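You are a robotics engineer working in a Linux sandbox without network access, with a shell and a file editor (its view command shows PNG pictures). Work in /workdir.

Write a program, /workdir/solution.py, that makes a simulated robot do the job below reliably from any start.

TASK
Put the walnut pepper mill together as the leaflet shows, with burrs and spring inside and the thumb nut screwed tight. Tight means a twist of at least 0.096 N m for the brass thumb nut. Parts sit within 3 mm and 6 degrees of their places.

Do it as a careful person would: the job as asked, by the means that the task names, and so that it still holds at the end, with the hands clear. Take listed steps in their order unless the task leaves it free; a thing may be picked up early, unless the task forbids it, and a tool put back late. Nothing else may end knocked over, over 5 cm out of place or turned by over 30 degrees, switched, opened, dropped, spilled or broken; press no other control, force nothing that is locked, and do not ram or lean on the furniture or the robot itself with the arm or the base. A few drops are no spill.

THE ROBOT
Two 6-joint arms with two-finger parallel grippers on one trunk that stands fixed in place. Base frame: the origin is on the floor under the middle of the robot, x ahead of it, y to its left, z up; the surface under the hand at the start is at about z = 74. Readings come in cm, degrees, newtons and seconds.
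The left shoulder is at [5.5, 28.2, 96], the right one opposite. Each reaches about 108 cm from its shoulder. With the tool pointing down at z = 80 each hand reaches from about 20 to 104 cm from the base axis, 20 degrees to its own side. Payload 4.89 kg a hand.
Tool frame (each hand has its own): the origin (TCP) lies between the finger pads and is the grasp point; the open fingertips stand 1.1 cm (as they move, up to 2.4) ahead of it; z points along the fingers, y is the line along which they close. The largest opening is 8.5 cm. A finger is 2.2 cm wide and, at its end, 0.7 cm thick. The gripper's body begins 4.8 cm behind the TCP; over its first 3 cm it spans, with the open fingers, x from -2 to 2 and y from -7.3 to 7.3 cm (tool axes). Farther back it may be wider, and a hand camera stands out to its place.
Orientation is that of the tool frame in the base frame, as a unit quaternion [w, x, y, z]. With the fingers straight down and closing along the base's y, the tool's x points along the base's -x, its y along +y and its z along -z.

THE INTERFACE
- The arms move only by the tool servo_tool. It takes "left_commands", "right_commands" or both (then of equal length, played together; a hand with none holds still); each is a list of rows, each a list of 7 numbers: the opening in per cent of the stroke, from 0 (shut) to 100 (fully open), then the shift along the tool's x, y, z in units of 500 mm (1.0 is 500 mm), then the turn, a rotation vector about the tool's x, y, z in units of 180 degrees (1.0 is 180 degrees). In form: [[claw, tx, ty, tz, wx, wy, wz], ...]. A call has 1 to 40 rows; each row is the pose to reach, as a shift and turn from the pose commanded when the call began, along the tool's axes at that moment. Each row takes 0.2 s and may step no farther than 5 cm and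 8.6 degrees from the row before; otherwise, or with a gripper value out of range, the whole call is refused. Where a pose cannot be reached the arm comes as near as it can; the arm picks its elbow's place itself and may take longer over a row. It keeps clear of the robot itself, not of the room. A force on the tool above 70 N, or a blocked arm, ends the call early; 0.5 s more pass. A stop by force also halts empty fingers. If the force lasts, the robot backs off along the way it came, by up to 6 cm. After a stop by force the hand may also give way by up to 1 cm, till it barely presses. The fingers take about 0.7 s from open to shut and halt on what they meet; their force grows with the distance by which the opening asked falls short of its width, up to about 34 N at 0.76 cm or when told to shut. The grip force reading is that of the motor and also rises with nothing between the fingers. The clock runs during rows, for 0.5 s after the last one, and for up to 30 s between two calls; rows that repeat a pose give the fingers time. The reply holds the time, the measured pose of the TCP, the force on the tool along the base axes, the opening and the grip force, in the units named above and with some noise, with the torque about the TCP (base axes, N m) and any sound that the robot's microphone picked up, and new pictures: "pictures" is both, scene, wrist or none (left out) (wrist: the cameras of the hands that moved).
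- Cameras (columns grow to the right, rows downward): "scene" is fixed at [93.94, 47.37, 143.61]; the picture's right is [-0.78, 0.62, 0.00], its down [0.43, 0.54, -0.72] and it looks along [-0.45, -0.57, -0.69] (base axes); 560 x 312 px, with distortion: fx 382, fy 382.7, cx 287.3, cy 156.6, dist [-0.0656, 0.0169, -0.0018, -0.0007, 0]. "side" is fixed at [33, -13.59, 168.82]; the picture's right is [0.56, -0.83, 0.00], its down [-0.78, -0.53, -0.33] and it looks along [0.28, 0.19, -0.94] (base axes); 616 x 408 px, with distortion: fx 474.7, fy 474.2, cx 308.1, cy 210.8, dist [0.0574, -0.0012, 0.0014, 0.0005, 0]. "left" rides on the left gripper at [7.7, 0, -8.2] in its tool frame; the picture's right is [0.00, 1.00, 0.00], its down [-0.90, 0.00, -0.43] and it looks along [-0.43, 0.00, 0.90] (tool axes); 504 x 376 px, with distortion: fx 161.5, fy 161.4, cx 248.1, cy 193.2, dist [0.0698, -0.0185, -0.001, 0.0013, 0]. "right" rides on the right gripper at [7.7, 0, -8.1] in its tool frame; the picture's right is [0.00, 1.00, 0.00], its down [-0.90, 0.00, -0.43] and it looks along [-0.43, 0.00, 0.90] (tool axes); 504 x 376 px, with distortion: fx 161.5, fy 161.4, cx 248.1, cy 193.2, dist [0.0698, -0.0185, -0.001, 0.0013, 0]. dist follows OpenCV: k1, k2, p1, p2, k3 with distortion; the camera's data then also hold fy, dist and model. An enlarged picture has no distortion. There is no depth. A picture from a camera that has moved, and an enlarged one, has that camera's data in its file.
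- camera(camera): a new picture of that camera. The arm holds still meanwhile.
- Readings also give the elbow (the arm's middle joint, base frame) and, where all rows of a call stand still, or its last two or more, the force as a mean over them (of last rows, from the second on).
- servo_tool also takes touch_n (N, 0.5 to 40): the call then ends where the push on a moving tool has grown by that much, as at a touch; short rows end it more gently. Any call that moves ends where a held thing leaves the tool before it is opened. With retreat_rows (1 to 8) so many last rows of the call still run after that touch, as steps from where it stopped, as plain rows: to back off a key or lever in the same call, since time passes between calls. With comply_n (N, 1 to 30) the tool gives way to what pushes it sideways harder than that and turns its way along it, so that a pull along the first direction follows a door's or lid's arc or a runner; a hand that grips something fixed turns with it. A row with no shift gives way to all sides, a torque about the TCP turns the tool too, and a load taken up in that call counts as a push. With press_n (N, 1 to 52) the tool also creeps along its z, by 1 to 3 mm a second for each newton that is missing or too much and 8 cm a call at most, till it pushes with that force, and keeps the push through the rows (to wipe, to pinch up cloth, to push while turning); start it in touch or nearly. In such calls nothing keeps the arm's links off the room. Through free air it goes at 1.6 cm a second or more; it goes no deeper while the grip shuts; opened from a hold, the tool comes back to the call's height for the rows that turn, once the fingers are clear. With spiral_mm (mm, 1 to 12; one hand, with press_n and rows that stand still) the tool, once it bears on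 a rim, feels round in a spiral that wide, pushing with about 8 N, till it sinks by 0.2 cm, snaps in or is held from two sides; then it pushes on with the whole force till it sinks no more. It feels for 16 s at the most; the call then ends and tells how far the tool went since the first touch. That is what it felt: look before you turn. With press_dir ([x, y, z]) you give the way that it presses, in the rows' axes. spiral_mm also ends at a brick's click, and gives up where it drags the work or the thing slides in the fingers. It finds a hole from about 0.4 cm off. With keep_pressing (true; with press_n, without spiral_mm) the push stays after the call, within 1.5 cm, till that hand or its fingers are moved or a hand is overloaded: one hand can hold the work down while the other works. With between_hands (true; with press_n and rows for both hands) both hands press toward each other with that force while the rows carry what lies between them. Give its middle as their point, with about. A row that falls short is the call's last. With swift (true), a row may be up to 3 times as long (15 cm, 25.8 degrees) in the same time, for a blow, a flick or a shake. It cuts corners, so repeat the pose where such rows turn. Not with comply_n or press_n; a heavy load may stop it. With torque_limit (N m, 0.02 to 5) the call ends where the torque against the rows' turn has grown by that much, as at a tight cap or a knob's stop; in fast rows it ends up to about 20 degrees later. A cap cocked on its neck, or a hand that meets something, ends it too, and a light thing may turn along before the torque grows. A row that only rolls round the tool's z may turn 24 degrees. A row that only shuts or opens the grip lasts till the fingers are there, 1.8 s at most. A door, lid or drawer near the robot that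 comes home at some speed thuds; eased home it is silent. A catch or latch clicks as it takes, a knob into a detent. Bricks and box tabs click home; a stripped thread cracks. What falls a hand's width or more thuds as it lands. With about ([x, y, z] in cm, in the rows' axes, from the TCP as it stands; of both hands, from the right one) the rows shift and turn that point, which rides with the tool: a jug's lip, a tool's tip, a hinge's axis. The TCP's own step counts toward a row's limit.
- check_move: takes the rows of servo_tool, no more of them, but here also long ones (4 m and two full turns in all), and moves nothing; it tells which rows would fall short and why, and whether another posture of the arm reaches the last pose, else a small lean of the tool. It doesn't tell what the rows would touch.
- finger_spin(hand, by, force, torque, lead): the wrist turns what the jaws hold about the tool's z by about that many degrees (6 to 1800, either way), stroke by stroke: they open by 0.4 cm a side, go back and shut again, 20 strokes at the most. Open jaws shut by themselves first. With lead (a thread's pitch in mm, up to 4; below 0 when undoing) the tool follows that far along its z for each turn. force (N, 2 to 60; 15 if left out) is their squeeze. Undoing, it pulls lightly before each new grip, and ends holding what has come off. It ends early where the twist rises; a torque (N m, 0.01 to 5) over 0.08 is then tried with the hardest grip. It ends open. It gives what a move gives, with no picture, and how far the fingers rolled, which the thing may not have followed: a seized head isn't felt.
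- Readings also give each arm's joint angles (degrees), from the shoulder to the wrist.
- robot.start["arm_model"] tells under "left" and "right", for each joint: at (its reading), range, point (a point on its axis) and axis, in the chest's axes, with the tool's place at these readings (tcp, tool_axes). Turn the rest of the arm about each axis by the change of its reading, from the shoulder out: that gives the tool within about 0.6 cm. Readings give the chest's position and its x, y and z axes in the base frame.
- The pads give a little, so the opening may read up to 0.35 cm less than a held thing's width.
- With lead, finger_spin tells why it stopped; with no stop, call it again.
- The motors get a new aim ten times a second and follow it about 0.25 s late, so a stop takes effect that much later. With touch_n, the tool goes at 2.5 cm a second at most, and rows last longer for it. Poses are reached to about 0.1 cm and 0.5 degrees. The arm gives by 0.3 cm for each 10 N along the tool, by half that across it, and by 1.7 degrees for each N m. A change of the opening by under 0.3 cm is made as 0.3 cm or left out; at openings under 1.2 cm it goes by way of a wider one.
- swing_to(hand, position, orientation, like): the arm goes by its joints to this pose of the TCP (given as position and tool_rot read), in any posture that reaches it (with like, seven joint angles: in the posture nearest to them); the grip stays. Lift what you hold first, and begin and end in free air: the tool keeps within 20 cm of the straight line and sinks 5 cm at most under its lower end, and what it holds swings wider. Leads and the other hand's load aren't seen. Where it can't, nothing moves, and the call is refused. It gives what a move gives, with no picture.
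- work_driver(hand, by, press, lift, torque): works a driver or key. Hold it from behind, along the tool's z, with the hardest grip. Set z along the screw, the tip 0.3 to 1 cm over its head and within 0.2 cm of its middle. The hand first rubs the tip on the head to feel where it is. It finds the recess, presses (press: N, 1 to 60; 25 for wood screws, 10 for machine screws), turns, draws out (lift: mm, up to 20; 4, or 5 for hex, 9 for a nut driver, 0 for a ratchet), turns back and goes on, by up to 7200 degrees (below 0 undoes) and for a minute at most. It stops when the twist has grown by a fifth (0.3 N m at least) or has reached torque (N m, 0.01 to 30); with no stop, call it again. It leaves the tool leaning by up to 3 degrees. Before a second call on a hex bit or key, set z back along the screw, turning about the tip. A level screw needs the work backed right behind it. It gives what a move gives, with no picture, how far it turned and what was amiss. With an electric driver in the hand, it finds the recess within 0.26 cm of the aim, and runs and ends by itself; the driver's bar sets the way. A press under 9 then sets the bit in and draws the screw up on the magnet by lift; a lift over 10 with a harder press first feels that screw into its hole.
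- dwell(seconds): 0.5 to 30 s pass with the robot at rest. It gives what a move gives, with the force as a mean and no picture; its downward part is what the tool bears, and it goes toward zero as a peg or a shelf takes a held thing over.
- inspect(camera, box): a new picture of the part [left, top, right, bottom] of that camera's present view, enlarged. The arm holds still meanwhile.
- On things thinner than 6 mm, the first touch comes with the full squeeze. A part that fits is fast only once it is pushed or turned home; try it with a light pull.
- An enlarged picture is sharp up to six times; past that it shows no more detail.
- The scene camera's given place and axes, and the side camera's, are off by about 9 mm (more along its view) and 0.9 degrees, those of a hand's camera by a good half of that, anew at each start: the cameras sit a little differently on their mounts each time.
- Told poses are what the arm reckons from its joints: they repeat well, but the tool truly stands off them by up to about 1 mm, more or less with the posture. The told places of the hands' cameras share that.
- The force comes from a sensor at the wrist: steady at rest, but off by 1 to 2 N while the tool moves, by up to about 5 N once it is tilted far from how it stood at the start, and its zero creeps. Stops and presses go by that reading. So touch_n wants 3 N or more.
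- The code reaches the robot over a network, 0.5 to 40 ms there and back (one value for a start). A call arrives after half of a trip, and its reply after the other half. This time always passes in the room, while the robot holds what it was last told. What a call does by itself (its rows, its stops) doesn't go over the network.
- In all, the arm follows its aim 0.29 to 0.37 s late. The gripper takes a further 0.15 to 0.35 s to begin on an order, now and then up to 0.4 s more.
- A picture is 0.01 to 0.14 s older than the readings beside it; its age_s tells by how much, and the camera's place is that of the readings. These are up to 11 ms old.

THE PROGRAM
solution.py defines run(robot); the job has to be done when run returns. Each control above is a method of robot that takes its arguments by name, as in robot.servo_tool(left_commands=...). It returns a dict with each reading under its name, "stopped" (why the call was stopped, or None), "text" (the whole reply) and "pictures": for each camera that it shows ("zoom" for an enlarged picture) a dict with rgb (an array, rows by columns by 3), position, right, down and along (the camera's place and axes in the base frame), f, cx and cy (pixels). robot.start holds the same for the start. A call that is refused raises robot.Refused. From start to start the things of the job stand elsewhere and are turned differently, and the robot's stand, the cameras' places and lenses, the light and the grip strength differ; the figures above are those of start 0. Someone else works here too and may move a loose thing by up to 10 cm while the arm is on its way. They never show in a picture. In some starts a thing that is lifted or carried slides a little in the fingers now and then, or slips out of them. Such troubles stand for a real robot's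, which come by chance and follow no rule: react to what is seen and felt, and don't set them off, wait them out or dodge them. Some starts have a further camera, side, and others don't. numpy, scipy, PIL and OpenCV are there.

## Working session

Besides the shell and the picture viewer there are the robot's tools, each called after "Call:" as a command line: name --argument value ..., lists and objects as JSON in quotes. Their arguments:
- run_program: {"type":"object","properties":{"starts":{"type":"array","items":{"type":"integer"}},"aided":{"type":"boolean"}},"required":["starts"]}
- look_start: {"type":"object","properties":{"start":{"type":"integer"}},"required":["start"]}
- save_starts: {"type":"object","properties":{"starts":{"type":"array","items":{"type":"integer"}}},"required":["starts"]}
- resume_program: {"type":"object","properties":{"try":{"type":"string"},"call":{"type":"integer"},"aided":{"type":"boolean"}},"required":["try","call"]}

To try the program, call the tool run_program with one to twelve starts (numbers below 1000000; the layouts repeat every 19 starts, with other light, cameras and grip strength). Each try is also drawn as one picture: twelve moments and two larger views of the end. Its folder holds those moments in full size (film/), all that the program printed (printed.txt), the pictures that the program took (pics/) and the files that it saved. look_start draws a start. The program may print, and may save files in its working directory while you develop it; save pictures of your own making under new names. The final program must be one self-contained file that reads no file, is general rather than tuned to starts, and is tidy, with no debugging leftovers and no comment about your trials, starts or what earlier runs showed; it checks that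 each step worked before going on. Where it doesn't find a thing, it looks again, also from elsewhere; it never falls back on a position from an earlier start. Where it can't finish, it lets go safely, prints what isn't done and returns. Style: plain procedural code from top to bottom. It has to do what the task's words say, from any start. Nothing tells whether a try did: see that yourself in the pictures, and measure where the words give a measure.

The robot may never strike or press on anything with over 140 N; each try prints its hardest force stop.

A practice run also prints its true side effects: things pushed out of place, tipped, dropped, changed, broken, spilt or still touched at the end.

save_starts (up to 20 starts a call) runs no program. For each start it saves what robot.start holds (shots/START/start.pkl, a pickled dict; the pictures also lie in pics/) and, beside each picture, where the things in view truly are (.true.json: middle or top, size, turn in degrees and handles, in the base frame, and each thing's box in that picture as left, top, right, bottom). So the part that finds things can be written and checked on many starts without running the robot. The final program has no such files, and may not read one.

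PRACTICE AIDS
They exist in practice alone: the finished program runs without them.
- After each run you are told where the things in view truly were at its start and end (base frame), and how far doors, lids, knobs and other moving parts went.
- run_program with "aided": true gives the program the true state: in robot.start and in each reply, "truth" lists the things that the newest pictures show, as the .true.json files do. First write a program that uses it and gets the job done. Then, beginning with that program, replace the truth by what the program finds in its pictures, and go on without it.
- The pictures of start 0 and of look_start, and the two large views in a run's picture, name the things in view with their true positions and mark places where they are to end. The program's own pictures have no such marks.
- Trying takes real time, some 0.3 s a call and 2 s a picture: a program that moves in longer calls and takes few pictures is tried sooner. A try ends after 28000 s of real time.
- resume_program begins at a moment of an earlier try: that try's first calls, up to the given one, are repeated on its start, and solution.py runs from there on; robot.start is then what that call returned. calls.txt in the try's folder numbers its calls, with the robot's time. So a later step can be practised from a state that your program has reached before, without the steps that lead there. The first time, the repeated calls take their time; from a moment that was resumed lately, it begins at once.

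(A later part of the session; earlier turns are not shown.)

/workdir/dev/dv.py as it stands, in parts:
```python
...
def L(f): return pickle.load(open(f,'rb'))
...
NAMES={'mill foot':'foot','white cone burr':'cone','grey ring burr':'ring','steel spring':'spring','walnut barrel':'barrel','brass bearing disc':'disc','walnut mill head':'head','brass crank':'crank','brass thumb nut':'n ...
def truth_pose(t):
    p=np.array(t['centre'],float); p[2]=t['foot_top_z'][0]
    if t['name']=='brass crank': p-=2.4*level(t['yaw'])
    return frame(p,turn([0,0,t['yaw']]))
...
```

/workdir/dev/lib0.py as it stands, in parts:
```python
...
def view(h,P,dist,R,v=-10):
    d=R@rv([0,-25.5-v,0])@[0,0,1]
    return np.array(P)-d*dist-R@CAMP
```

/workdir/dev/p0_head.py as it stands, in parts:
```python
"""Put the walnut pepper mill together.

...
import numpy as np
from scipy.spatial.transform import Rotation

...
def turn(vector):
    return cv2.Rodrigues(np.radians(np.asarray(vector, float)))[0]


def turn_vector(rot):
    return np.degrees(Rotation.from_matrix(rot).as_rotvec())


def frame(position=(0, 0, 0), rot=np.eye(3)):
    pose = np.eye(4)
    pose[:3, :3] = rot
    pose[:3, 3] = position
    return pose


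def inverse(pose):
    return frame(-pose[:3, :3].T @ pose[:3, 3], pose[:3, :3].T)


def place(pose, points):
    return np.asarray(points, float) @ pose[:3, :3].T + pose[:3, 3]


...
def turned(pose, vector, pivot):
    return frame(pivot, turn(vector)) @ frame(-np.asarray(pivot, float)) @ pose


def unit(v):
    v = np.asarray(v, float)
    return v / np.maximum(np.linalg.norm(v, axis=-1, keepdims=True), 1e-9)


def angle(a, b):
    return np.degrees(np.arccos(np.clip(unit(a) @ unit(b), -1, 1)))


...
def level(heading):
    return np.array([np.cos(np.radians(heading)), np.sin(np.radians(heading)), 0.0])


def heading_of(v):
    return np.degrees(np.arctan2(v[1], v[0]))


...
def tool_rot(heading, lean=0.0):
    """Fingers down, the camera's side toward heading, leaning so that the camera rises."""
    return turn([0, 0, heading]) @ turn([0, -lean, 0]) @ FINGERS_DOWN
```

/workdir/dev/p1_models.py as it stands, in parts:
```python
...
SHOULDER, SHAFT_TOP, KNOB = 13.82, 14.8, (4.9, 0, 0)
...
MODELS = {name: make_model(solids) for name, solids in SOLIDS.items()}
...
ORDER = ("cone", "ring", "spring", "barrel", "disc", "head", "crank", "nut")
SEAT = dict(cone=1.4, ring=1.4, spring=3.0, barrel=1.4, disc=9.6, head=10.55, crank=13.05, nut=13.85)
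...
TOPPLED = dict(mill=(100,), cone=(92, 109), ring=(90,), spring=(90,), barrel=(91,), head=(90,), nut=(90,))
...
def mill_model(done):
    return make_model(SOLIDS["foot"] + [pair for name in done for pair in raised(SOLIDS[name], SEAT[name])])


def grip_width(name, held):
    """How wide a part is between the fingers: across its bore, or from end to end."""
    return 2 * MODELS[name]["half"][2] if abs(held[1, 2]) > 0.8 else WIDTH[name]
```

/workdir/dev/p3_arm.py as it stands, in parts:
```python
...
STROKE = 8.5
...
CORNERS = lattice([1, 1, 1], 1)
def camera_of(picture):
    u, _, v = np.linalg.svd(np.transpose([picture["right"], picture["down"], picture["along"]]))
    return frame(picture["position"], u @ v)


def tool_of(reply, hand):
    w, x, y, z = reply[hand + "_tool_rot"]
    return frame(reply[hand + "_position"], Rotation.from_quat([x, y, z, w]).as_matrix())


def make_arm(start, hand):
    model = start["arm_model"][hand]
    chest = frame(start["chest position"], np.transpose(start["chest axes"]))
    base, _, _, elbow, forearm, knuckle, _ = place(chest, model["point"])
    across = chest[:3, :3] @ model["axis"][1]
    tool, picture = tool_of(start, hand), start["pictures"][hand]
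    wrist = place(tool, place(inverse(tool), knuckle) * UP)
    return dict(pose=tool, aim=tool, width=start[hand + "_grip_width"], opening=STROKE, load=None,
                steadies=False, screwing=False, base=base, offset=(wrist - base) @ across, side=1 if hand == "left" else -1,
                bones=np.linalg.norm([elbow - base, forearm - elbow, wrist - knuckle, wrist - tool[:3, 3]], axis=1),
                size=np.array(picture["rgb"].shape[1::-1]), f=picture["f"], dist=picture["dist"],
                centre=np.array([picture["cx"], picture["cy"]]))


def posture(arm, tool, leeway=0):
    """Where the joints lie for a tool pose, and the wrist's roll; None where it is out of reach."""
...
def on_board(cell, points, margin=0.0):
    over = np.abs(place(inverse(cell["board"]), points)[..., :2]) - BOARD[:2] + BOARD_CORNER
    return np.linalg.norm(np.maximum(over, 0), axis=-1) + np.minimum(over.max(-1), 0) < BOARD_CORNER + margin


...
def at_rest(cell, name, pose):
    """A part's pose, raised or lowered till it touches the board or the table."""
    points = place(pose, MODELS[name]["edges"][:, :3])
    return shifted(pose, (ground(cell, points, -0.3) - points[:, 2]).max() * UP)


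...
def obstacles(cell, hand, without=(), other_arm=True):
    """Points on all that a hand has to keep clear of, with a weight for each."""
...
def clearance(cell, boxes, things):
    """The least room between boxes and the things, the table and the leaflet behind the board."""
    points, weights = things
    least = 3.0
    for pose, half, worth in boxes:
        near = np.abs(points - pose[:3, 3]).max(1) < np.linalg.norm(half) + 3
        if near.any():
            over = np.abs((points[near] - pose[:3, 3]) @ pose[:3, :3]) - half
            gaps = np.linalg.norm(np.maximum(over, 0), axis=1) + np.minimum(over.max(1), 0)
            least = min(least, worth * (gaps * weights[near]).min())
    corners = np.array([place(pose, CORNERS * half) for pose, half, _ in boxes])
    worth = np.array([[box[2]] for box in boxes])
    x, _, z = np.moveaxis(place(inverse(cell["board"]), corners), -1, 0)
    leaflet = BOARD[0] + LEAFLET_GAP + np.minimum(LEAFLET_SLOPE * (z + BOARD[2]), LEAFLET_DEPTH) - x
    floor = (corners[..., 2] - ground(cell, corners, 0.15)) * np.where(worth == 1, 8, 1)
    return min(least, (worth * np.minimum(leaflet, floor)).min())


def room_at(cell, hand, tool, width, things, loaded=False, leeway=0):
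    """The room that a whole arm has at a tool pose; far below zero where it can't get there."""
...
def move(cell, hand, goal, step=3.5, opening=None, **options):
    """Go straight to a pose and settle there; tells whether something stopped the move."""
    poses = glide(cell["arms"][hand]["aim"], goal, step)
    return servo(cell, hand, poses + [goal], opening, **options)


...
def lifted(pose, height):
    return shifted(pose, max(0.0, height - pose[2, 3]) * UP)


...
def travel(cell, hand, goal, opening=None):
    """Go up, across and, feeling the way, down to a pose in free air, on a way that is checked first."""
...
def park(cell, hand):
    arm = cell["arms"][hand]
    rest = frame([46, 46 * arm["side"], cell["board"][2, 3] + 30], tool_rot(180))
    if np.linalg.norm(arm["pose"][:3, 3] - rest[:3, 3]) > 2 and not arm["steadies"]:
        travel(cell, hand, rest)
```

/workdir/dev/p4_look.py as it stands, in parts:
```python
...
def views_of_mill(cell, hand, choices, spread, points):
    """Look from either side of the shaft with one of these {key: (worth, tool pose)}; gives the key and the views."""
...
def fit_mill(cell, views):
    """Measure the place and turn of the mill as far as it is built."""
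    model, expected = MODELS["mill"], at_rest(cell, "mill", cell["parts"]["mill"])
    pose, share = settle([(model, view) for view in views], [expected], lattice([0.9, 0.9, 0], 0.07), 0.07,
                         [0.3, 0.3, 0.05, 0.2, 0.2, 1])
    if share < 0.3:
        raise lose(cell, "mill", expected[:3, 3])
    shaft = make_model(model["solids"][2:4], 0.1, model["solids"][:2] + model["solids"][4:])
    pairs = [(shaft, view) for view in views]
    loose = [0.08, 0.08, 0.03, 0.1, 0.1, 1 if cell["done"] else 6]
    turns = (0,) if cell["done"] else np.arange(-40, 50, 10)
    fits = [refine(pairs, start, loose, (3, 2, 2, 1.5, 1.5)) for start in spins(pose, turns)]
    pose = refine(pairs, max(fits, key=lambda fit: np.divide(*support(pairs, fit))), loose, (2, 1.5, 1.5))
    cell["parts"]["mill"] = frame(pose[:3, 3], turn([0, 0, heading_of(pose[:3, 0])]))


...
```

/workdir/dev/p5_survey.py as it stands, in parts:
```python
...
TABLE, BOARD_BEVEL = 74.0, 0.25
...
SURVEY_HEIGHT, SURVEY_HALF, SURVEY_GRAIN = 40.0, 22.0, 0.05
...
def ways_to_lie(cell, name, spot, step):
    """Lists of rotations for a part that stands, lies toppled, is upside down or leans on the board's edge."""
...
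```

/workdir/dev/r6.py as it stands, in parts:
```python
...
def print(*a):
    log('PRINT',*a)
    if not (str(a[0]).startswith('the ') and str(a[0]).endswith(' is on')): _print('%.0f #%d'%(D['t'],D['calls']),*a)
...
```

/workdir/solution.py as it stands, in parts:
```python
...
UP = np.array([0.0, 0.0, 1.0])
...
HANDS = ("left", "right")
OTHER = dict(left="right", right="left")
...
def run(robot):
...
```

```bash
cd /workdir/dev && cat dbg.py r6.py mkres.py lg.sh t11.py t23.py; cat dv.py
```

```text
# ---- development tail
import pickle, time, traceback
np.set_printoptions(precision=2, suppress=True, linewidth=160)
NAMES={'mill foot':'foot','white cone burr':'cone','grey ring burr':'ring','steel spring':'spring','walnut barrel':'barrel','brass bearing disc':'disc','walnut mill head':'head','brass crank':'crank','brass thumb nut':'nut','grey plastic board':'board'}
D=dict(truth={},n=0,t=0,log=open('log.txt','w'))
import builtins
def log(*a): builtins.print('%.1f'%D['t'],*a,file=D['log'],flush=True)
def note(r):
    for t in r.get('truth',[]) or []:
        if t['name'] in NAMES: D['truth'][NAMES[t['name']]]=t
    D['t']=r.get('time',D['t'])
_control=control
def control(cell,name,**a):
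    r=_control(cell,name,**a); note(r); D['calls']=D.get('calls',0)+1
    if name=='inspect': D['pic']=r['pictures']['zoom']
    else:
        h=D['h']=a.get('hand') or ('left' if 'left_commands' in a else 'right' if 'right_commands' in a else D['h'])
        log('#%d'%D['calls'],name,h,len(a.get(h+'_commands',[])),{k:v for k,v in a.items() if 'commands' not in k},cell['arms'][h]['pose'][:3,3],'F',r[h+'_ft_force'],'T',r[h+'_wrist_torque'],'w',r[h+'_grip_width'],'j7',r[h+'_joint angles'][6],r['stopped'] or '',
            ' | '.join(l for l in r['text'].split('\n') if not l.startswith(('left_','right_','time:','chest')) and 'joints allow' not in l))
    return r
_snap=snap
def snap(cell,hand,box):
    v=_snap(cell,hand,box); D['n']+=1; v['id']=D['n']; p=D['pic']; a=cell['arms'][hand]
    if not D.get('nosave'): pickle.dump(dict(jpg=cv2.imencode('.png',p['rgb'])[1],pose=v['pose'],f=v['f'],c=v['centre'],blocks=v['blocks'],hand=hand,tool=a['pose'],lens=a['lens'],width=a['width'],load=a['load'],parts=dict(cell.get('parts',{})),done=list(cell.get('done',[])),board=cell.get('board'),truth=dict(D['truth'])),open('v%03d.pkl'%D['n'],'wb'))
    log('#%d'%D['calls'],'view',D['n'],hand,np.round(box))
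    return v
_settle=settle
def settle(pairs,*a,**k):
    pose,q=_settle(pairs,*a,**k)
    if not D.get('quiet'):
        nm=[n for n,m in MODELS.items() if m is pairs[0][0]]
        log('   fit',nm,[v.get('id') for _,v in pairs],'%.2f'%q,pose[:3,3],'z',pose[:3,2],'yaw %.1f'%heading_of(pose[:3,0]))
        D.setdefault('fits',[]).append((nm[0] if nm else pairs[0][0]['solids'],[(v.get('id'),v['pose']) for _,v in pairs],pose,q)); pickle.dump(D['fits'],open('fits.pkl','wb'))
    return pose,q
def truth_pose(t):
    p=np.array(t['centre'],float); p[2]=t['foot_top_z'][0]
    if t['name']=='brass crank': p-=2.4*level(t['yaw'])
    return frame(p,turn([0,0,t['yaw']]))
def true_survey(cell):
    b=D['truth']['board']; cell['board']=frame(b['centre'][:2]+[b['foot_top_z'][1]],turn([0,0,b['yaw']+90]))
    cell['parts']={n:truth_pose(t) for n,t in D['truth'].items() if n!='board'}
def checkpoint(cell,tag):
    pickle.dump(({k:v for k,v in cell.items() if k not in('robot','reply')},D['truth']),open('ck_%s_%d.pkl'%(tag,D['calls']),'wb')); log('checkpoint',tag,D['calls'])
def tr(*names): return ' '.join('%s %s %s tilt %s yaw %s;'%(n,D['truth'][n]['centre'],D['truth'][n]['foot_top_z'],D['truth'][n]['tilt'],D['truth'][n]['yaw']) for n in names)
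def save_view(v,name,**more):
    pickle.dump(dict(jpg=cv2.imencode('.png',np.uint8(np.clip(v['rgb']+.5,0,255)))[1],pose=v['pose'],f=v['f'],c=v['centre'],blocks=v['blocks'],truth=dict(D['truth']),**more),open(name+'.pkl','wb'))
_print=print
def print(*a):
    log('PRINT',*a)
    if not (str(a[0]).startswith('the ') and str(a[0]).endswith(' is on')): _print('%.0f #%d'%(D['t'],D['calls']),*a)
_advance=advance
def advance(cell,name):
    checkpoint(cell,name); return _advance(cell,name)
_overview=overview
def overview(cell,hand,middle):
    D['nosave']=1
    try: v=_overview(cell,hand,middle)
    finally: D['nosave']=0
    save_view(v,'mos_%d'%D['calls'],board=cell['board'],covered=np.packbits(v['rgb'].sum(2)>0),arms=cell['arms']); return v
_guesses=guesses
def guesses(*a):
    D['quiet']=1; g=_guesses(*a); D['quiet']=0
    log('guesses',' '.join('%s %.0f %s t%.0f;'%(n,w,np.round(place(p,MODELS[n]['middle']),1),angle(p[:3,2],UP)) for w,n,p,v in g)); return g
_fit_resting=fit_resting
def fit_resting(cell,name,views,*a):
    q=D.get('quiet'); D['quiet']=1; p=_fit_resting(cell,name,views,*a); D['quiet']=q
    if not q:
        s=np.divide(*support([(MODELS[name],v) for v in views],p))
        log('   rest',name,[v['id'] for v in views],'%.2f'%s,p[:3,3],'z',p[:3,2],'yaw %.1f'%heading_of(p[:3,0]))
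        D.setdefault('fits',[]).append((name,[(v.get('id'),v['pose']) for v in views],p,s))
    return p
def wrapped(fn):
    def f(cell,*a):
        r=fn(cell,*a); log('==',fn.__name__,[x for x in a if isinstance(x,(str,float))],'->',r if np.ndim(r)==0 else ''); return r
    return f
for _n in ('find_on_shaft','lowest_release','shift','calibrate','prove_twist','spin_nut','stands_well'): globals()[_n]=wrapped(globals()[_n])
_teeth=teeth_showing
def teeth_showing(*a):
    r=_teeth(*a); log('teeth',r); return r
import sys,glob,base64,zlib,subprocess
ck=glob.glob(f'/workdir/runs/{sys.argv[1]}*/ck_{sys.argv[2]}*.pkl')[0]
import pickle
cell,tr=pickle.load(open(ck,'rb')); cell.pop('reply',None)
open('ck_embed.py','w').write("import base64,zlib\ndef resumed(robot):\n    cell,t=pickle.loads(zlib.decompress(base64.b64decode(%r)))\n    D['truth']=t; D['calls']=%s; cell['robot']=robot; note(robot.start); return cell\n"%(base64.b64encode(zlib.compress(pickle.dumps((cell,tr)))),ck.split('_')[-1][:-4]))
subprocess.run('./mk.sh p[0-9]_*.py dbg.py ck_embed.py '+sys.argv[3],shell=True); print(ck)
#!/bin/bash
# lg.sh RUN T0 T1 : compact log between robot times
awk -v a=$2 -v b=$3 '$1>=a && $1<=b' /workdir/runs/$1*/log.txt | grep -v " view \|dwell" | sed "s/servo_tool/st/; s/; the command.*//; s/ {}//; s/{'touch_n': \([0-9.]*\)}/t\1/; s/ T \[[^]]*\]//; s/(.* hand): the force on the tool changed by as much as was asked/TOUCH/" | cut -c1-${4:-150}
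from dv import *
import json
def layout(k):
    st=L(f'../shots/{k}/start.pkl'); T={}
    for f in glob.glob(f'../shots/{k}/pics/*.true.json'):
        j=json.load(open(f)); j=j['things'] if isinstance(j,dict) else j
        for t in j: T[t['name']]=t
    b=T['grey plastic board']
    cell=dict(arms={h:make_arm(st,h) for h in HANDS},done=[],board=frame(b['centre'][:2]+[b['foot_top_z'][1]],turn([0,0,b['yaw']+90])))
    cell['parts']={NAMES[n]:truth_pose(t) for n,t in T.items() if n in NAMES}
    return cell,T,st
if __name__=='__main__':
  for k in range(19):
    cell,T,st=layout(k); foot=cell['parts']['foot']; s=''
    for q in range(4):
        f=foot@frame(rot=turn([0,0,90*q]))
        cell['parts']={n:f@frame(SEAT[n]*UP) for n in ('foot',)+ORDER[:-1]}
        for h in HANDS:
            p=plan_hold(cell,h); s+='%s %s '%(h[0],'  --     ' if p is None else '%4.1f %4.0f'%(p[0],heading_of(p[1][:3,0])))
        s+='|'
    print(k,foot[:2,3],s)
from dv import *
def CK(run,tag):
    cell,t=L(sorted(glob.glob(f'../runs/{run}*/ck_{tag}*.pkl'),key=lambda f:int(f.split('_')[-1][:-4]))[0]); return cell
def why(cell,hand,tool,width,things,loaded=False):
    arm=cell['arms'][hand]; st=posture(arm,tool)
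    if st is None: return 'no posture'
    b=gripper_boxes(tool,width)+link_boxes(st['joints'])+(load_box(arm,tool) if loaded else [])
    c=[clearance(cell,[x],things) for x in b]; k=int(np.argmin(c))
    e=clearance(cell,[b[k]],(np.zeros((1,3)),np.ones(1)))
    return 'box %d room %.2f (env %.2f) roll %.0f'%(k,c[k],e,st['roll'])
if __name__=='__main__':
    cell=CK('020_start18','ring')
    hand,held,op=plan_mount(cell,'ring'); arm=cell['arms'][hand]; arm['load']=('ring',held); del cell['parts']['ring']
    seats=seat_ratings(cell,hand,'ring',held,range(0,360,15)); print(hand,{k:round(v,2) for k,v in seats.items()})
    foot=cell['parts']['foot']; tool=spins(foot,[max(seats,key=seats.get)])[0]@inverse(held); tool=lifted(tool,safe_height(cell,hand,tool)); print(tool)
    eye=(tool@arm['lens'])[:3,3]; tip=place(foot,SHAFT_TOP*UP); ahead,side=unit(tool[:3,0]*[1,1,0]),unit(tool[:3,1]*[1,1,0]); things=obstacles(cell,hand)
    for sign in (1,-1):
        for scale in (1,.6,.3):
            off=scale*(eye[2]-tip[2])*(-.28*ahead+sign*.4*side); st=shifted(tool,(tip+off-eye)*[1,1,0]); print(st[:3,3],why(cell,hand,st,3.2,things,True))
    for run,name in (('020_start11','cone_5'),('020_start12','ring')):
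        cell=CK(run,name); name=name[:4]; print(run,cell['parts'][name],cell['board'][:3,3])
        for hand in HANDS:
            p,w=obstacles(cell,hand,[name],False)
            for held in shifting_grips(cell,name)[5:10]+shifting_grips(cell,name)[20:25]:
                tool=cell['parts'][name]@inverse(held); print(hand,tool[:3,3],tool[:3,2],why(cell,hand,tool,WIDTH[name]+.9,(p,w)))
import os,sys,pickle,glob,time
import numpy as np
np.set_printoptions(precision=3, suppress=True, linewidth=160)
for _f in sorted(glob.glob('/workdir/dev/p[0-9]_*.py')): exec(compile(open(_f).read(),_f,'exec'))
from PIL import Image, ImageDraw
def L(f): return pickle.load(open(f,'rb'))
CAL0={'right':np.array([0.235,0.55,0.236,0.049,-0.192,-0.327]),'left':np.array([-0.594,0.104,0.82,-0.369,0.243,-0.157])}
def told(z):
    u,s,v=np.linalg.svd(np.array([z['right'],z['down'],z['along']]).T); return frame(z['position'],u@v)
def V(z,cal=CAL0,blocks=()):
    c=cal[z['cam']]
    return make_view(z['rgb'],told(z)@frame(c[:3],turn(c[3:])),z['f'],z['cx'],z['cy'],blocks)
def draw(view,items,s=1.0,text='',crop=None,gamma=0.7):
    im=np.uint8(255*(np.clip(view['image'],0,255)/255)**gamma)
    o=np.zeros(2)
    if crop is not None:
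        c,half=crop; u,d=project(view,c); h=half*view['f']/d; o=u-h; s=s/(2*h)
        im=cv2.warpAffine(im,np.array([[s,0,-o[0]*s+s/2-.5],[0,s,-o[1]*s+s/2-.5]]),(int(round(2*h*s)),)*2,flags=cv2.INTER_CUBIC)
    elif s!=1: im=cv2.resize(im,None,fx=s,fy=s,interpolation=cv2.INTER_CUBIC)
    m=Image.fromarray(im); d=ImageDraw.Draw(m)
    for model,pose in items:
        P,u,n,l=outline(model,pose,view)
        if len(P)<3: continue
        g,w=nearest_edges(view,u,n,1.5)
        for a,b,ww in zip((u-o+.5)*s-.5,n,w):
            t=b[::-1]*[1,-1]*1.2
            d.line([tuple(a-t),tuple(a+t)],fill=(0,255,0) if ww>.4 else (255,0,0))
    d.text((3,3),text,fill=(255,0,255))
    return m
def grid(ims,cols,out='/workdir/pics/s.png'):
    w=max(m.width for m in ims);h=max(m.height for m in ims)
    W=Image.new('RGB',(w*cols,h*((len(ims)+cols-1)//cols)))
    for i,m in enumerate(ims): W.paste(m,((i%cols)*w,(i//cols)*h))
    W.save(out)
NAMES={'mill foot':'foot','white cone burr':'cone','grey ring burr':'ring','steel spring':'spring','walnut barrel':'barrel','brass bearing disc':'disc','walnut mill head':'head','brass crank':'crank','brass thumb nut':'nut'}
def truth_pose(t):
    p=np.array(t['centre'],float); p[2]=t['foot_top_z'][0]
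    if t['name']=='brass crank': p-=2.4*level(t['yaw'])
    return frame(p,turn([0,0,t['yaw']]))
def rect(view,pose,xr,yr,s=150,step=.2,plane='xy',z=0,gamma=.7):
    xs=np.arange(xr[0],xr[1],1/s); ys=np.arange(yr[1],yr[0],-1/s)
    X,Y=np.meshgrid(xs,ys); P=np.dstack([X,Y,0*X+z] if plane=='xy' else [X,0*X+z,Y])
    u=np.float32(project(view,place(pose,P))[0])
    im=cv2.remap(view.get('rgb',view['image']),u,None,cv2.INTER_CUBIC)
    m=Image.fromarray(np.uint8(255*(np.clip(im,0,255)/255.)**gamma)).convert('RGBA'); ov=Image.new('RGBA',m.size,(0,0,0,0)); d=ImageDraw.Draw(ov)
    for x in np.arange(np.ceil(xr[0]/step)*step,xr[1],step):
        d.line([((x-xr[0])*s,0),((x-xr[0])*s,m.height)],fill=(0,255,255,60)); d.text(((x-xr[0])*s+2,2),'%g'%round(x,2),fill=(255,0,255,255))
    for y in np.arange(np.ceil(yr[0]/step)*step,yr[1],step):
        d.line([(0,(yr[1]-y)*s),(m.width,(yr[1]-y)*s)],fill=(0,255,255,60)); d.text((2,(yr[1]-y)*s+1),'%g'%round(y,2),fill=(255,0,255,255))
    return Image.alpha_composite(m,ov).convert('RGB')
def RV(run,i):
    z=L(f'{run}/v{i:03d}.pkl'); v=make_view(cv2.imdecode(z['jpg'],1),z['pose'],z['f'],*z['c'],z['blocks']); v['z']=z; v['id']=i; return v
def fit_items(run):
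    for nm,vs,pose,q in L(run+'/fits.pkl'):
        M=MODELS[nm] if isinstance(nm,str) else None
        yield nm,M,vs,pose,q
def fixc(solids):
    return [tuple(s and (dict(s,section=CIRCLE) if len(s['section'][0])==48 else s) for s in p) for p in solids]
def showfits(run,ids,s=378,cols=4):
    ims=[]; seen={}
    for nm,vs,pose,q in L(run+'/fits.pkl'):
        for i,vp in vs:
            if i in ids: seen[i]=(nm,vp,pose,q)
    for i in ids:
        v=RV(run,i)
        if i not in seen: ims.append(draw(v,[],s=s/504,text=str(i))); continue
        nm,vp,pose,q=seen[i]; M=MODELS[nm] if isinstance(nm,str) else make_model(fixc(nm))
        v=seen_from(v,v['pose']@inverse(vp))
        ims.append(draw(v,[(M,pose)],s=s/504,text='%d %.2f'%(i,q)))
    grid(ims,cols)
def MOS(f):
    z=L(f); v=make_view(cv2.imdecode(z['jpg'],1),z['pose'],z['f'],*z['c'],z['blocks']); n=len(v['image'])
    b=z['board'].copy(); b[2,3]+=0.25*('/016_' in f); eye=v['pose'][:3,3]
    v['covered']=np.unpackbits(z['covered'])[:n*n].reshape(n,n)>0
    v['floor_points']=eye+(eye[2]-b[2,3])*ray(v,np.dstack(np.meshgrid(np.arange(n),np.arange(n))))
    cell=dict(board=b,parts={},done=[],arms=z['arms'])
    return tidy_overview(cell,v,v['covered']),cell,z['truth']
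```

```bash
cd /workdir/dev && ls ../shots | head -30 | tr '\n' ' '; python - <<'E'
import json,glob
for k in (2,4,5,11,12,16,18):
    T={}
    for f in glob.glob(f'../shots/{k}/pics/*.true.json'):
        j=json.load(open(f)); j=j['things'] if isinstance(j,dict) else j
        for t in j: T[t['name']]=t
    for n,t in T.items():
        if t.get('tilt',0)>3: print(k,{a:b for a,b in t.items() if a!='box'})
E
python -c "
from dv import *
print('ok')"; grep -n '"foot"\|STAGES\|mill_name\|put_mill\|[^_]mount(' p[0-9]_*.py
```

```text
0 1 10 11 12 13 14 15 16 17 18 2 3 4 5 6 7 8 9 2 {'name': 'grey ring burr', 'centre': [55.0, 13.8, 75.5], 'size': [3.2, 3.2, 1.8], 'yaw': 126.0, 'tilt': 26, 'foot_top_z': [73.7, 77.3]}
4 {'name': 'brass crank', 'centre': [49.7, -8.9, 75.9], 'size': [6.5, 1.7, 2.2], 'yaw': -125.0, 'tilt': 23, 'foot_top_z': [73.8, 78.0]}
5 {'name': 'brass crank', 'centre': [50.1, 7.5, 75.9], 'size': [6.5, 1.7, 2.2], 'yaw': -163.0, 'tilt': 15, 'foot_top_z': [73.9, 77.8]}
5 {'name': 'brass thumb nut', 'centre': [48.2, -16.2, 74.9], 'size': [2.0, 2.0, 1.9], 'yaw': -82.0, 'tilt': 166, 'foot_top_z': [73.7, 76.2]}
11 {'name': 'white cone burr', 'centre': [60.3, -6.9, 74.9], 'size': [1.9, 1.9, 1.6], 'yaw': -79.0, 'tilt': 110, 'foot_top_z': [73.4, 76.4]}
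11 {'name': 'grey ring burr', 'centre': [60.2, 7.1, 75.5], 'size': [3.2, 3.2, 1.8], 'yaw': -56.0, 'tilt': 24, 'foot_top_z': [73.7, 77.2]}
12 {'name': 'grey ring burr', 'centre': [44.7, -3.3, 75.5], 'size': [3.2, 3.2, 1.8], 'yaw': 88.0, 'tilt': 90, 'foot_top_z': [73.6, 77.5]}
16 {'name': 'white cone burr', 'centre': [55.8, 8.1, 75.0], 'size': [1.9, 1.9, 1.6], 'yaw': 83.0, 'tilt': 90, 'foot_top_z': [73.6, 76.3]}
18 {'name': 'walnut barrel', 'centre': [40.5, 5.9, 76.7], 'size': [5.6, 5.6, 8.8], 'yaw': -90.0, 'tilt': 91, 'foot_top_z': [72.8, 80.6]}
ok
p1_models.py:90:    "foot": [(body([(2.72, 0), (2.8, 0.08), (2.8, 1.32), (2.72, 1.4)]), None),
p1_models.py:134:    return make_model(SOLIDS["foot"] + [pair for name in done for pair in raised(SOLIDS[name], SEAT[name])])
p7_work.py:125:    spin, views = views_of_mill(cell, hand, choices, 0.4, place(mill, MODELS["foot"]["skin"]))
```

```bash
cd /workdir/dev && cat > dry.py <<'E'
# kinematic dry run: fake robot, perfect perception
import sys,json
from dv import *
import builtins
NAMES['mill foot']='mill'
G=globals()
W={}; S={}
def say(*a):
    S['log'].append(' '.join(map(str,a)))
    if S['verbose']: builtins.print('%5.0f'%S['t'],*a)
G['print']=lambda *a: say('PRINT',*a)
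def layout(k,rng):
    st=L(f'../shots/{k}/start.pkl'); T={}
    for f in glob.glob(f'../shots/{k}/pics/*.true.json'):
        j=json.load(open(f)); j=j['things'] if isinstance(j,dict) else j
        for t in j: T[t['name']]=t
    b=T['grey plastic board']; board=frame(b['centre'][:2]+[b['foot_top_z'][1]],turn([0,0,b['yaw']+90])); c=dict(board=board)
    parts={}
    for n,t in T.items():
        if n not in NAMES: continue
        n=NAMES[n]; p=truth_pose(t)
        if t['tilt']>5:
            mid=np.array(t['centre'])
            if t['tilt']<40:
                l=place(inverse(board),mid); out=board[:3,0]*np.sign(l[0]) if abs(l[0])/14>abs(l[1])/28 else board[:3,1]*np.sign(l[1])
                rot=turn(np.cross(UP,out)*t['tilt'])@turn([0,0,t['yaw']])
            else: rot=turn(level(rng.uniform(0,360))*t['tilt'])
            p=frame(mid-rot@MODELS[n]['middle'],rot)
        parts[n]=at_rest(c,n,p)
    return st,board,parts
def fall(n,pose,rng):
    tilt=angle(pose[:3,2],UP); half=MODELS[n]['half']; steep=np.degrees(np.arctan2(half[:2].max(),half[2]))
    if n=='crank': steep=50
    rests=[0,*TOPPLED.get(n,()),180]
    if tilt<steep-3: r=0
    else: r=min(rests[1:],key=lambda r:abs(r-tilt)) if len(rests)>2 else (0 if tilt<88 else 180)
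    if n=='spring' and r==180: pose=pose@frame(2.4*UP,turn([180,0,0])); r=0; tilt=180-tilt
    ax=unit(np.cross(UP,pose[:3,2])) if 0.01<tilt<179.99 else np.array([1.,0,0])
    pose=turned(pose,ax*(r-tilt),place(pose,MODELS[n]['middle']))
    return at_rest(S,n,pose)
class Fake:
    class Refused(Exception): pass
    def __init__(s,st):
        s.start=st; s.arms={h:make_arm(st,h) for h in HANDS}
    def reply(s,stopped=None):
        r=dict(stopped=stopped,text='',time=S['t'])
        for h,a in s.arms.items():
            x,y,z,w=Rotation.from_matrix(a['pose'][:3,:3]).as_quat(); stn=posture(a,a['pose'],12)
            r.update({h+'_position':list(a['pose'][:3,3]),h+'_tool_rot':[w,x,y,z],h+'_grip_width':a['width'],h+'_wrist_torque':[0,0,S.get('tw',0)],h+'_joint angles':[0]*7})
        return r
    def dwell(s,seconds): S['t']+=seconds; return s.reply()
    def finger_spin(s,hand,by,**k): S['t']+=60; S['spun']=S.get('spun',0)+by; return s.reply('tight' if S['spun']>2000 else None)
    def servo_tool(s,touch_n=None,**k):
        (key,rows),=k.items(); hand=key[:-9]; a=s.arms[hand]; assert 1<=len(rows)<=40
        start=prev=a['pose']; S['calls']+=1; S['t']+=.5+.2*len(rows)
        for r in rows:
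            p=start@frame(np.array(r[1:4])*50,turn(np.array(r[4:])*180)); d=inverse(prev)@p; tv=turn_vector(d[:3,:3])
            if np.linalg.norm(d[:3,3])>5 or np.linalg.norm(tv)>(24 if np.linalg.norm(tv[:2])<.01 and np.linalg.norm(d[:3,3])<.01 else 8.6): say('!! REFUSED step',d[:3,3],tv); raise s.Refused('step')
            prev=p
        if S.get('spun',0)>2000 and a['load'] and a['width']<2.2: S['tw']=S.get('tw',0)+.05
        worst=(9,None)
        for r in rows:
            p=start@frame(np.array(r[1:4])*50,turn(np.array(r[4:])*180)); a['pose']=p; want=r[0]/100*STROKE
            if posture(a,p,8) is None: say('!! posture',hand,p[:3,3])
            if a['load']:
                n,held=a['load']
                if want>a['width']+.3:
                    pose=p@held; a['load']=None; a['width']=want
                    if n!='mill' and np.linalg.norm((pose-W['mill'])[:2,3])<.8:
                        say('seated',n,'from',np.round(pose[2,3]-W['mill'][2,3]-SEAT[n],2)); S['on'][n]=frame([0,0,SEAT[n]],inverse(W['mill'])[:3,:3]@pose[:3,:3])
                    else: W[n]=fall(n,pose,S['rng']); say('put',n,W[n][:3,3],'tilt %.0f -> %.0f'%(angle(pose[:3,2],UP),angle(W[n][:3,2],UP)))
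            elif want<.3 and a['width']>.3:
                a['width']=0
                for n,pose in list(W.items())+[(n,W['mill']@q) for n,q in S['on'].items() if n=='nut']:
                    if np.linalg.norm(place(inverse(p)@pose,MODELS[n]['core'])-[0,0,1.5],axis=1).min()<1.5:
                        held=inverse(p)@pose; a['width']=grip_width(n,held)
                        if not (n=='mill' and S['cell']['arms'][hand]['steadies']):
                            a['load']=n,held; W.pop(n,None); S['on'].pop(n,None); say('took',n,hand,'tilt %.0f'%angle(pose[:3,2],UP),'lean %.0f'%angle(p[:3,2],-UP))
                        break
            elif want>.3: a['width']=want
            c=dict(board=S['board'],parts={n:q for n,q in W.items() if not(n=='mill' and S['cell']['arms'][hand]['steadies'])},arms=s.arms)
            room=room_at(c,hand,p,a['width'],obstacles(c,hand),leeway=8)
            if -8<room<worst[0]: worst=(room,p[:3,3])
        if worst[0]<-.12: say('!! room %.2f'%worst[0],hand,worst[1],a['load'] and a['load'][0],'w',a['width'])
        a=s.arms[hand]
        if a['load'] and S['rng'].random()<S['slip'] and a['load'][0]!='mill' and not S['cell']['arms'][hand]['screwing'] and abs(a['pose'][2,3]-start[2,3])>.5 and np.linalg.norm((a['pose']-W['mill'])[:2,3])>6:
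            n,held=a['load']; a['load']=None; a['width']=0; W[n]=scatter(n,(a['pose']@held)[:3,3],3); say('SLIP',n,W[n][:3,3],'tilt %.0f'%angle(W[n][:3,2],UP)); return s.reply('left the tool')
        return s.reply()
def scatter(n,near,r):
    rng=S['rng']
    for k in range(1000):
        spot=near+rng.normal(0,r+k/100,3); way=ways_to_lie(dict(board=S['board'],done=[]),n,None,9); way=way[rng.integers(len(way))]; rot=way[rng.integers(len(way))]
        p=at_rest(S,n,frame(spot-rot@MODELS[n]['middle'],rot)); sk=place(p,MODELS[n]['skin']); ob=on_board(S,sk)
        if ob.any()!=ob.all() or place(inverse(S['board']),sk)[:,0].max()>13: continue
        if all(np.linalg.norm(sk[:,None,:2]-place(q,MODELS[m]['skin'])[None,:,:2],axis=2).min()>.5 for m,q in W.items() if m!=n): return p
def find_board(cell):
    S['cell']=cell
    for hand,arm in cell['arms'].items():
        move(cell,hand,lifted(arm['aim'],TABLE+36)); move(cell,hand,frame([62,22*arm['side'],TABLE+36],tool_rot(180)))
        arm['lens']=arm['mount']=inverse(tool_of(cell['robot'].start,hand))@camera_of(cell['robot'].start['pictures'][hand])
    cell['board']=S['board']
def overview(cell,hand,middle):
    park(cell,OTHER[hand]); travel(cell,hand,frame([middle[0]+3.5,middle[1],cell['board'][2,3]+SURVEY_HEIGHT-8],tool_rot(180)),STROKE); return middle
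def guesses(cell,view,names): return [(1,n,W[n],view) for n in names if n in W and np.abs(W[n][:2,3]-view[:2]).max()<20]
def sort_out(found): return {n:p for _,n,p,_ in found}
def look(cell,hand,points,margin=0): S['t']+=1; S['looks']+=1; return dict(blocks=[])
def find_in_hand(cell,hand): cell['arms'][hand]['load']=cell['robot'].arms[hand]['load']
def measure_part(cell,name,views): cell['parts'][name]=W[name]
def fit_mill(cell,views): cell['parts']['mill']=frame(W['mill'][:3,3],turn([0,0,heading_of(cell['parts']['mill'][:3,0])])); W['mill']=cell['parts']['mill']
def find_on_shaft(cell,hand,name):
    mill,arm=cell['parts']['mill'],cell['arms'][hand]
    choices={heading:(0,frame(place(mill,(SHAFT_TOP+6)*UP),tool_rot(heading))) for heading in (180,110,250)}; choices['as it is']=0.5,arm['aim']
    _,views=views_of_mill(cell,hand,choices,0.5,None)
    if len(views)<2: say('one view only',name)
    if name not in S['on']: return None
    cell['parts'][name]=W['mill']@S['on'][name]
    if name=='crank': W['mill']=frame(W['mill'][:3,3],cell['parts'][name][:3,:3]); S['on'][name]=frame(SEAT[name]*UP)
    return 0.
def dry(k,seed,slip=0.,verbose=False,scramble=0):
    rng=np.random.default_rng(seed); MODELS['mill']=mill_model([]); st,board,parts=layout(k,rng)
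    S.clear(); S.update(board=board,t=0,calls=0,looks=0,log=[],verbose=verbose,rng=rng,slip=slip,on={}); W.clear(); W.update(parts)
    for n in rng.permutation(ORDER)[:scramble]: W[n]=scatter(n,W[n][:3,3],4); say('scrambled',n,W[n][:3,3],'tilt %.0f'%angle(W[n][:3,2],UP))
    t=time.time(); run(Fake(st))
    odd=[l for l in S['log'] if l.startswith(('!!','one view')) or l.startswith('PRINT') and not l.endswith((' is on','together','N m','the fingers'))]
    builtins.print(k,seed,S['log'][-1],'| t %.0f calls %d cpu %.0f'%(S['t'],S['calls'],time.time()-t),'moves',' '.join(l.split()[1] for l in S['log'] if l.startswith('put')),'slips',sum(l.startswith('SLIP') for l in S['log']),flush=True)
    for l in list(dict.fromkeys(odd))[:5]: builtins.print('     ',odd.count(l),'x',l)
if __name__=='__main__':
    a=sys.argv[1:]
    for k in eval(a[0]): dry(k%19,k,float(a[1]),bool(int(a[2])),int(a[3]))
E
OMP_NUM_THREADS=1 timeout 500 python dry.py "[0]" 0 1 0
```

```text
Traceback (most recent call last):
  File "/workdir/dev/dry.py", line 129, in <module>
    for k in eval(a[0]): dry(k%19,k,float(a[1]),bool(int(a[2])),int(a[3]))
                         ~~~^^^^^^^^^^^^^^^^^^^^^^^^^^^^^^^^^^^^^^^^^^^^^^
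  File "/workdir/dev/dry.py", line 123, in dry
    t=time.time(); run(Fake(st))
                   ~~~^^^^^^^^^^
  File "/workdir/dev/p8_main.py", line 97, in run
    find_board(cell)
    ~~~~~~~~~~^^^^^^
  File "/workdir/dev/p5_survey.py", line 13, in find_board
    move(cell, hand, lifted(arm["aim"], TABLE + 36))
    ~~~~^^^^^^^^^^^^^^^^^^^^^^^^^^^^^^^^^^^^^^^^^^^^
  File "/workdir/dev/p3_arm.py", line 219, in move
    return servo(cell, hand, poses + [goal], opening, **options)
  File "/workdir/dev/p3_arm.py", line 191, in servo
    reply = control(cell, "servo_tool", **{hand + "_commands": rows}, **options)
  File "/workdir/dev/p3_arm.py", line 158, in control
    reply = getattr(cell["robot"], name)(**arguments)
  File "/workdir/dev/dry.py", line 81, in servo_tool
    c=dict(board=S['board'],parts={n:q for n,q in W.items() if not(n=='mill' and S['cell']['arms'][hand]['steadies'])},arms=s.arms)
                                                                                 ~^^^^^^^^
KeyError: 'cell'
```

```bash
cd /workdir/dev && sed -i "s/^from dv import \*/exec(open('dv.py').read())/" dry.py && OMP_NUM_THREADS=1 timeout 500 python dry.py "[0]" 0 1 0
```

```text
   27 took cone right tilt 0 lean 27
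   58 seated cone from 0.8
   66 PRINT the cone is on
   84 took ring left tilt 0 lean 27
  109 seated ring from 0.85
  117 PRINT the ring is on
  134 took spring right tilt 0 lean 27
  159 seated spring from 0.0
  166 PRINT the spring is on
  182 PRINT the barrel is not where it should be
  207 PRINT the barrel is not where it should be
  232 PRINT the barrel is not where it should be
  257 PRINT the barrel is not where it should be
  282 PRINT the barrel is not where it should be
  306 PRINT the barrel is not where it should be
  331 PRINT the barrel is not where it should be
  356 PRINT the barrel is not where it should be
  381 PRINT the barrel is not where it should be
  406 PRINT the barrel is not where it should be
  430 PRINT the barrel is not where it should be
  455 PRINT the barrel is not where it should be
  480 PRINT the barrel is not where it should be
  505 PRINT the barrel is not where it should be
  530 PRINT the barrel is not where it should be
  539 PRINT the barrel could not be put on
  542 PRINT not done: barrel, disc, head, crank, nut
0 0 PRINT not done: barrel, disc, head, crank, nut | t 542 calls 249 cpu 211 moves  slips 0
      15 x PRINT the barrel is not where it should be
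      1 x PRINT the barrel could not be put on
      1 x PRINT not done: barrel, disc, head, crank, nut
```

```bash
cd /workdir/dev && sed -i "s/axis=1).min()<1.5:/axis=1).min()<(2.2 if n=='barrel' else 1.5):/" dry.py && OMP_NUM_THREADS=1 timeout 550 python -m cProfile -o prof.out dry.py "[0]" 0 1 0; python -c "
import pstats; pstats.Stats('prof.out').sort_stats('cumtime').print_stats(28)" | cut -c1-130 | tail -32
```

```text
   27 took cone right tilt 0 lean 27
   58 seated cone from 0.8
   66 PRINT the cone is on
   84 took ring left tilt 0 lean 27
  109 seated ring from 0.85
  117 PRINT the ring is on
  134 took spring right tilt 0 lean 27
  159 seated spring from 0.0
  166 PRINT the spring is on
  181 took barrel left tilt 0 lean 0
  207 seated barrel from 0.0
  214 PRINT the barrel is on
  232 took disc right tilt 0 lean 0
  253 seated disc from 0.45
  260 PRINT the disc is on
  272 took head right tilt 0 lean 0
  294 seated head from -0.0
  300 PRINT the head is on
  313 took crank right tilt 0 lean 27
  340 seated crank from -0.0
  346 PRINT the crank is on
  361 took nut right tilt 0 lean 25
  376 put nut [ 60.8 -17.   75.2] tilt 0 -> 0
  392 took nut right tilt 0 lean 0
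  487 seated nut from 0.1
  554 took mill right tilt 0 lean 0
  554 PRINT the nut is not in the fingers as it should be
  555 put mill [61.8 -2.1 75.2] tilt 0 -> 0
  599 took mill left tilt 0 lean 0
  600 PRINT the nut is not where it should be

   ncalls  tottime  percall  cumtime  percall filename:lineno(function)
    401/1    0.007    0.000  183.327  183.327 {built-in method builtins.exec}
        1    0.000    0.000  183.327  183.327 dry.py:1(<module>)
        1    0.000    0.000  181.575  181.575 dry.py:119(dry)
        1    0.000    0.000  181.405  181.405 /workdir/dev/p8_main.py:92(run)
        8    0.000    0.000  180.334   22.542 /workdir/dev/p8_main.py:64(put_on)
       10    0.000    0.000  179.303   17.930 /workdir/dev/p8_main.py:46(advance)
    50403    0.378    0.000  163.807    0.003 /workdir/dev/p3_arm.py:144(room_at)
    10342    0.407    0.000  136.915    0.013 /workdir/dev/p6_handle.py:36(rate)
    47822   21.356    0.000  126.398    0.003 /workdir/dev/p3_arm.py:126(clearance)
       27    0.047    0.002  121.736    4.509 /workdir/dev/p6_handle.py:71(plan_mount)
  3295690   90.158    0.000   90.158    0.000 {method 'reduce' of 'numpy.ufunc' objects}
       10    0.002    0.000   88.943    8.894 /workdir/dev/p7_work.py:27(grasp)
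  1069033    0.558    0.000   86.737    0.000 {method 'max' of 'numpy.ndarray' objects}
        9    0.000    0.000   86.552    9.617 /workdir/dev/p7_work.py:57(take)
     4315    0.059    0.000   70.190    0.016 /workdir/dev/p6_handle.py:45(pick_ratings)
      562    0.100    0.000   62.376    0.111 /workdir/dev/p6_handle.py:58(seat_ratings)
        3    0.000    0.000   31.779   10.593 /workdir/dev/p7_work.py:289(fasten)
    49740    1.045    0.000   21.460    0.000 /workdir/dev/p3_arm.py:73(link_boxes)
   150014    0.861    0.000   19.015    0.000 /workdir/dev/p0_head.py:81(swing)
       46    0.026    0.001   18.478    0.402 /workdir/dev/p6_handle.py:163(plan_hold)
116475/107013    0.080    0.000   15.844    0.000 {built-in method builtins.any}
       10    0.000    0.000   15.728    1.573 /workdir/dev/p8_main.py:37(stands_well)
       10    0.001    0.000   15.726    1.573 /workdir/dev/p6_handle.py:185(crank_headings)
       69    0.003    0.000   15.723    0.228 /workdir/dev/p6_handle.py:190(<genexpr>)
        1    0.000    0.000   15.681   15.681 /workdir/dev/p7_work.py:89(shift)
     4153    0.011    0.000   15.100    0.004 {built-in method builtins.all}
      212    0.022    0.000   13.698    0.065 /workdir/dev/p3_arm.py:180(servo)

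Traceback (most recent call last):
  File "dry.py", line 129, in <module>
    for k in eval(a[0]): dry(k%19,k,float(a[1]),bool(int(a[2])),int(a[3]))
                         ~~~^^^^^^^^^^^^^^^^^^^^^^^^^^^^^^^^^^^^^^^^^^^^^^
  File "dry.py", line 123, in dry
    t=time.time(); run(Fake(st))
                   ~~~^^^^^^^^^^
  File "/workdir/dev/p8_main.py", line 100, in run
    put_on(cell, name)
    ~~~~~~^^^^^^^^^^^^
  File "/workdir/dev/p8_main.py", line 68, in put_on
    (recover if troubled else advance)(cell, name)
    ~~~~~~~~~~~~~~~~~~~~~~~~~~~~~~~~~~^^^^^^^^^^^^
  File "/workdir/dev/p8_main.py", line 28, in recover
    if find_on_shaft(cell, hand, name) is not None:
       ~~~~~~~~~~~~~^^^^^^^^^^^^^^^^^^
  File "dry.py", line 116, in find_on_shaft
    cell['parts'][name]=W['mill']@S['on'][name]
                        ~^^^^^^^^
KeyError: 'mill'
```

```bash
cd /workdir/dev && python - <<'E'
s=open('p3_arm.py').read()
old=s[s.index("    for pose, half, worth in boxes:\n        near = np.abs(points"):s.index("    corners = np.array([place(pose, CORNERS * half)")]
new='''    for (pose, half, worth), distances in zip(boxes, cdist([box[0][:3, 3] for box in boxes], points)):
        near = distances < np.sqrt(half @ half) + 3
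        if near.any():
            over = np.abs(pose[:3, :3].T @ (points[near] - pose[:3, 3]).T) - half[:, None]
            gaps = np.linalg.norm(np.maximum(over, 0), axis=0) + np.minimum(over.max(0), 0)
            least = min(least, worth * (gaps * weights[near]).min())
'''
s=s.replace(old,new); open('p3_arm.py','w').write(s)
s=open('p0_head.py').read()
s=s.replace("from scipy.spatial.transform","from scipy.spatial.distance import cdist\nfrom scipy.spatial.transform"); open('p0_head.py','w').write(s)
s=open('dry.py').read()
s=s.replace("list(W.items())+[(n,W['mill']@q) for n,q in S['on'].items() if n=='nut']","[(n,W['mill']@q) for n,q in S['on'].items() if n=='nut']+sorted(W.items(),key=lambda e:np.linalg.norm((e[1]@frame(MODELS[e[0]]['middle']*[0,0,1])-p)[:2,3]))")
s=s.replace("a['load']=n,held; W.pop(n,None); S['on'].pop(n,None);","a['load']=n,held; W.pop(n,None); S['on'].pop(n,None);")
open('dry.py','w').write(s)
E
OMP_NUM_THREADS=1 timeout 550 python -m cProfile -o prof.out dry.py "[0]" 0 0 0; python -c "
import pstats; pstats.Stats('prof.out').sort_stats('tottime').print_stats(12)" | cut -c1-130 | tail -16
```

```text
0 0 PRINT the mill is put together | t 592 calls 198 cpu 87 moves nut slips 0

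   ncalls  tottime  percall  cumtime  percall filename:lineno(function)
    46479   10.509    0.000   31.372    0.001 /workdir/dev/p3_arm.py:126(clearance)
    46479    6.320    0.000    6.320    0.000 {built-in method scipy.spatial._distance_pybind.cdist_euclidean}
    49284    6.263    0.000    9.821    0.000 /workdir/dev/p3_arm.py:60(gripper_boxes)
   998308    5.262    0.000    5.455    0.000 /workdir/dev/p0_head.py:44(place)
  2289601    5.026    0.000    5.026    0.000 {method 'reduce' of 'numpy.ufunc' objects}
   966151    3.186    0.000    9.073    0.000 /workdir/dev/p0_head.py:56(unit)
    60329    2.918    0.000    8.966    0.000 /workdir/dev/p3_arm.py:34(posture)
   299735    2.518    0.000    2.518    0.000 {Rodrigues}
```

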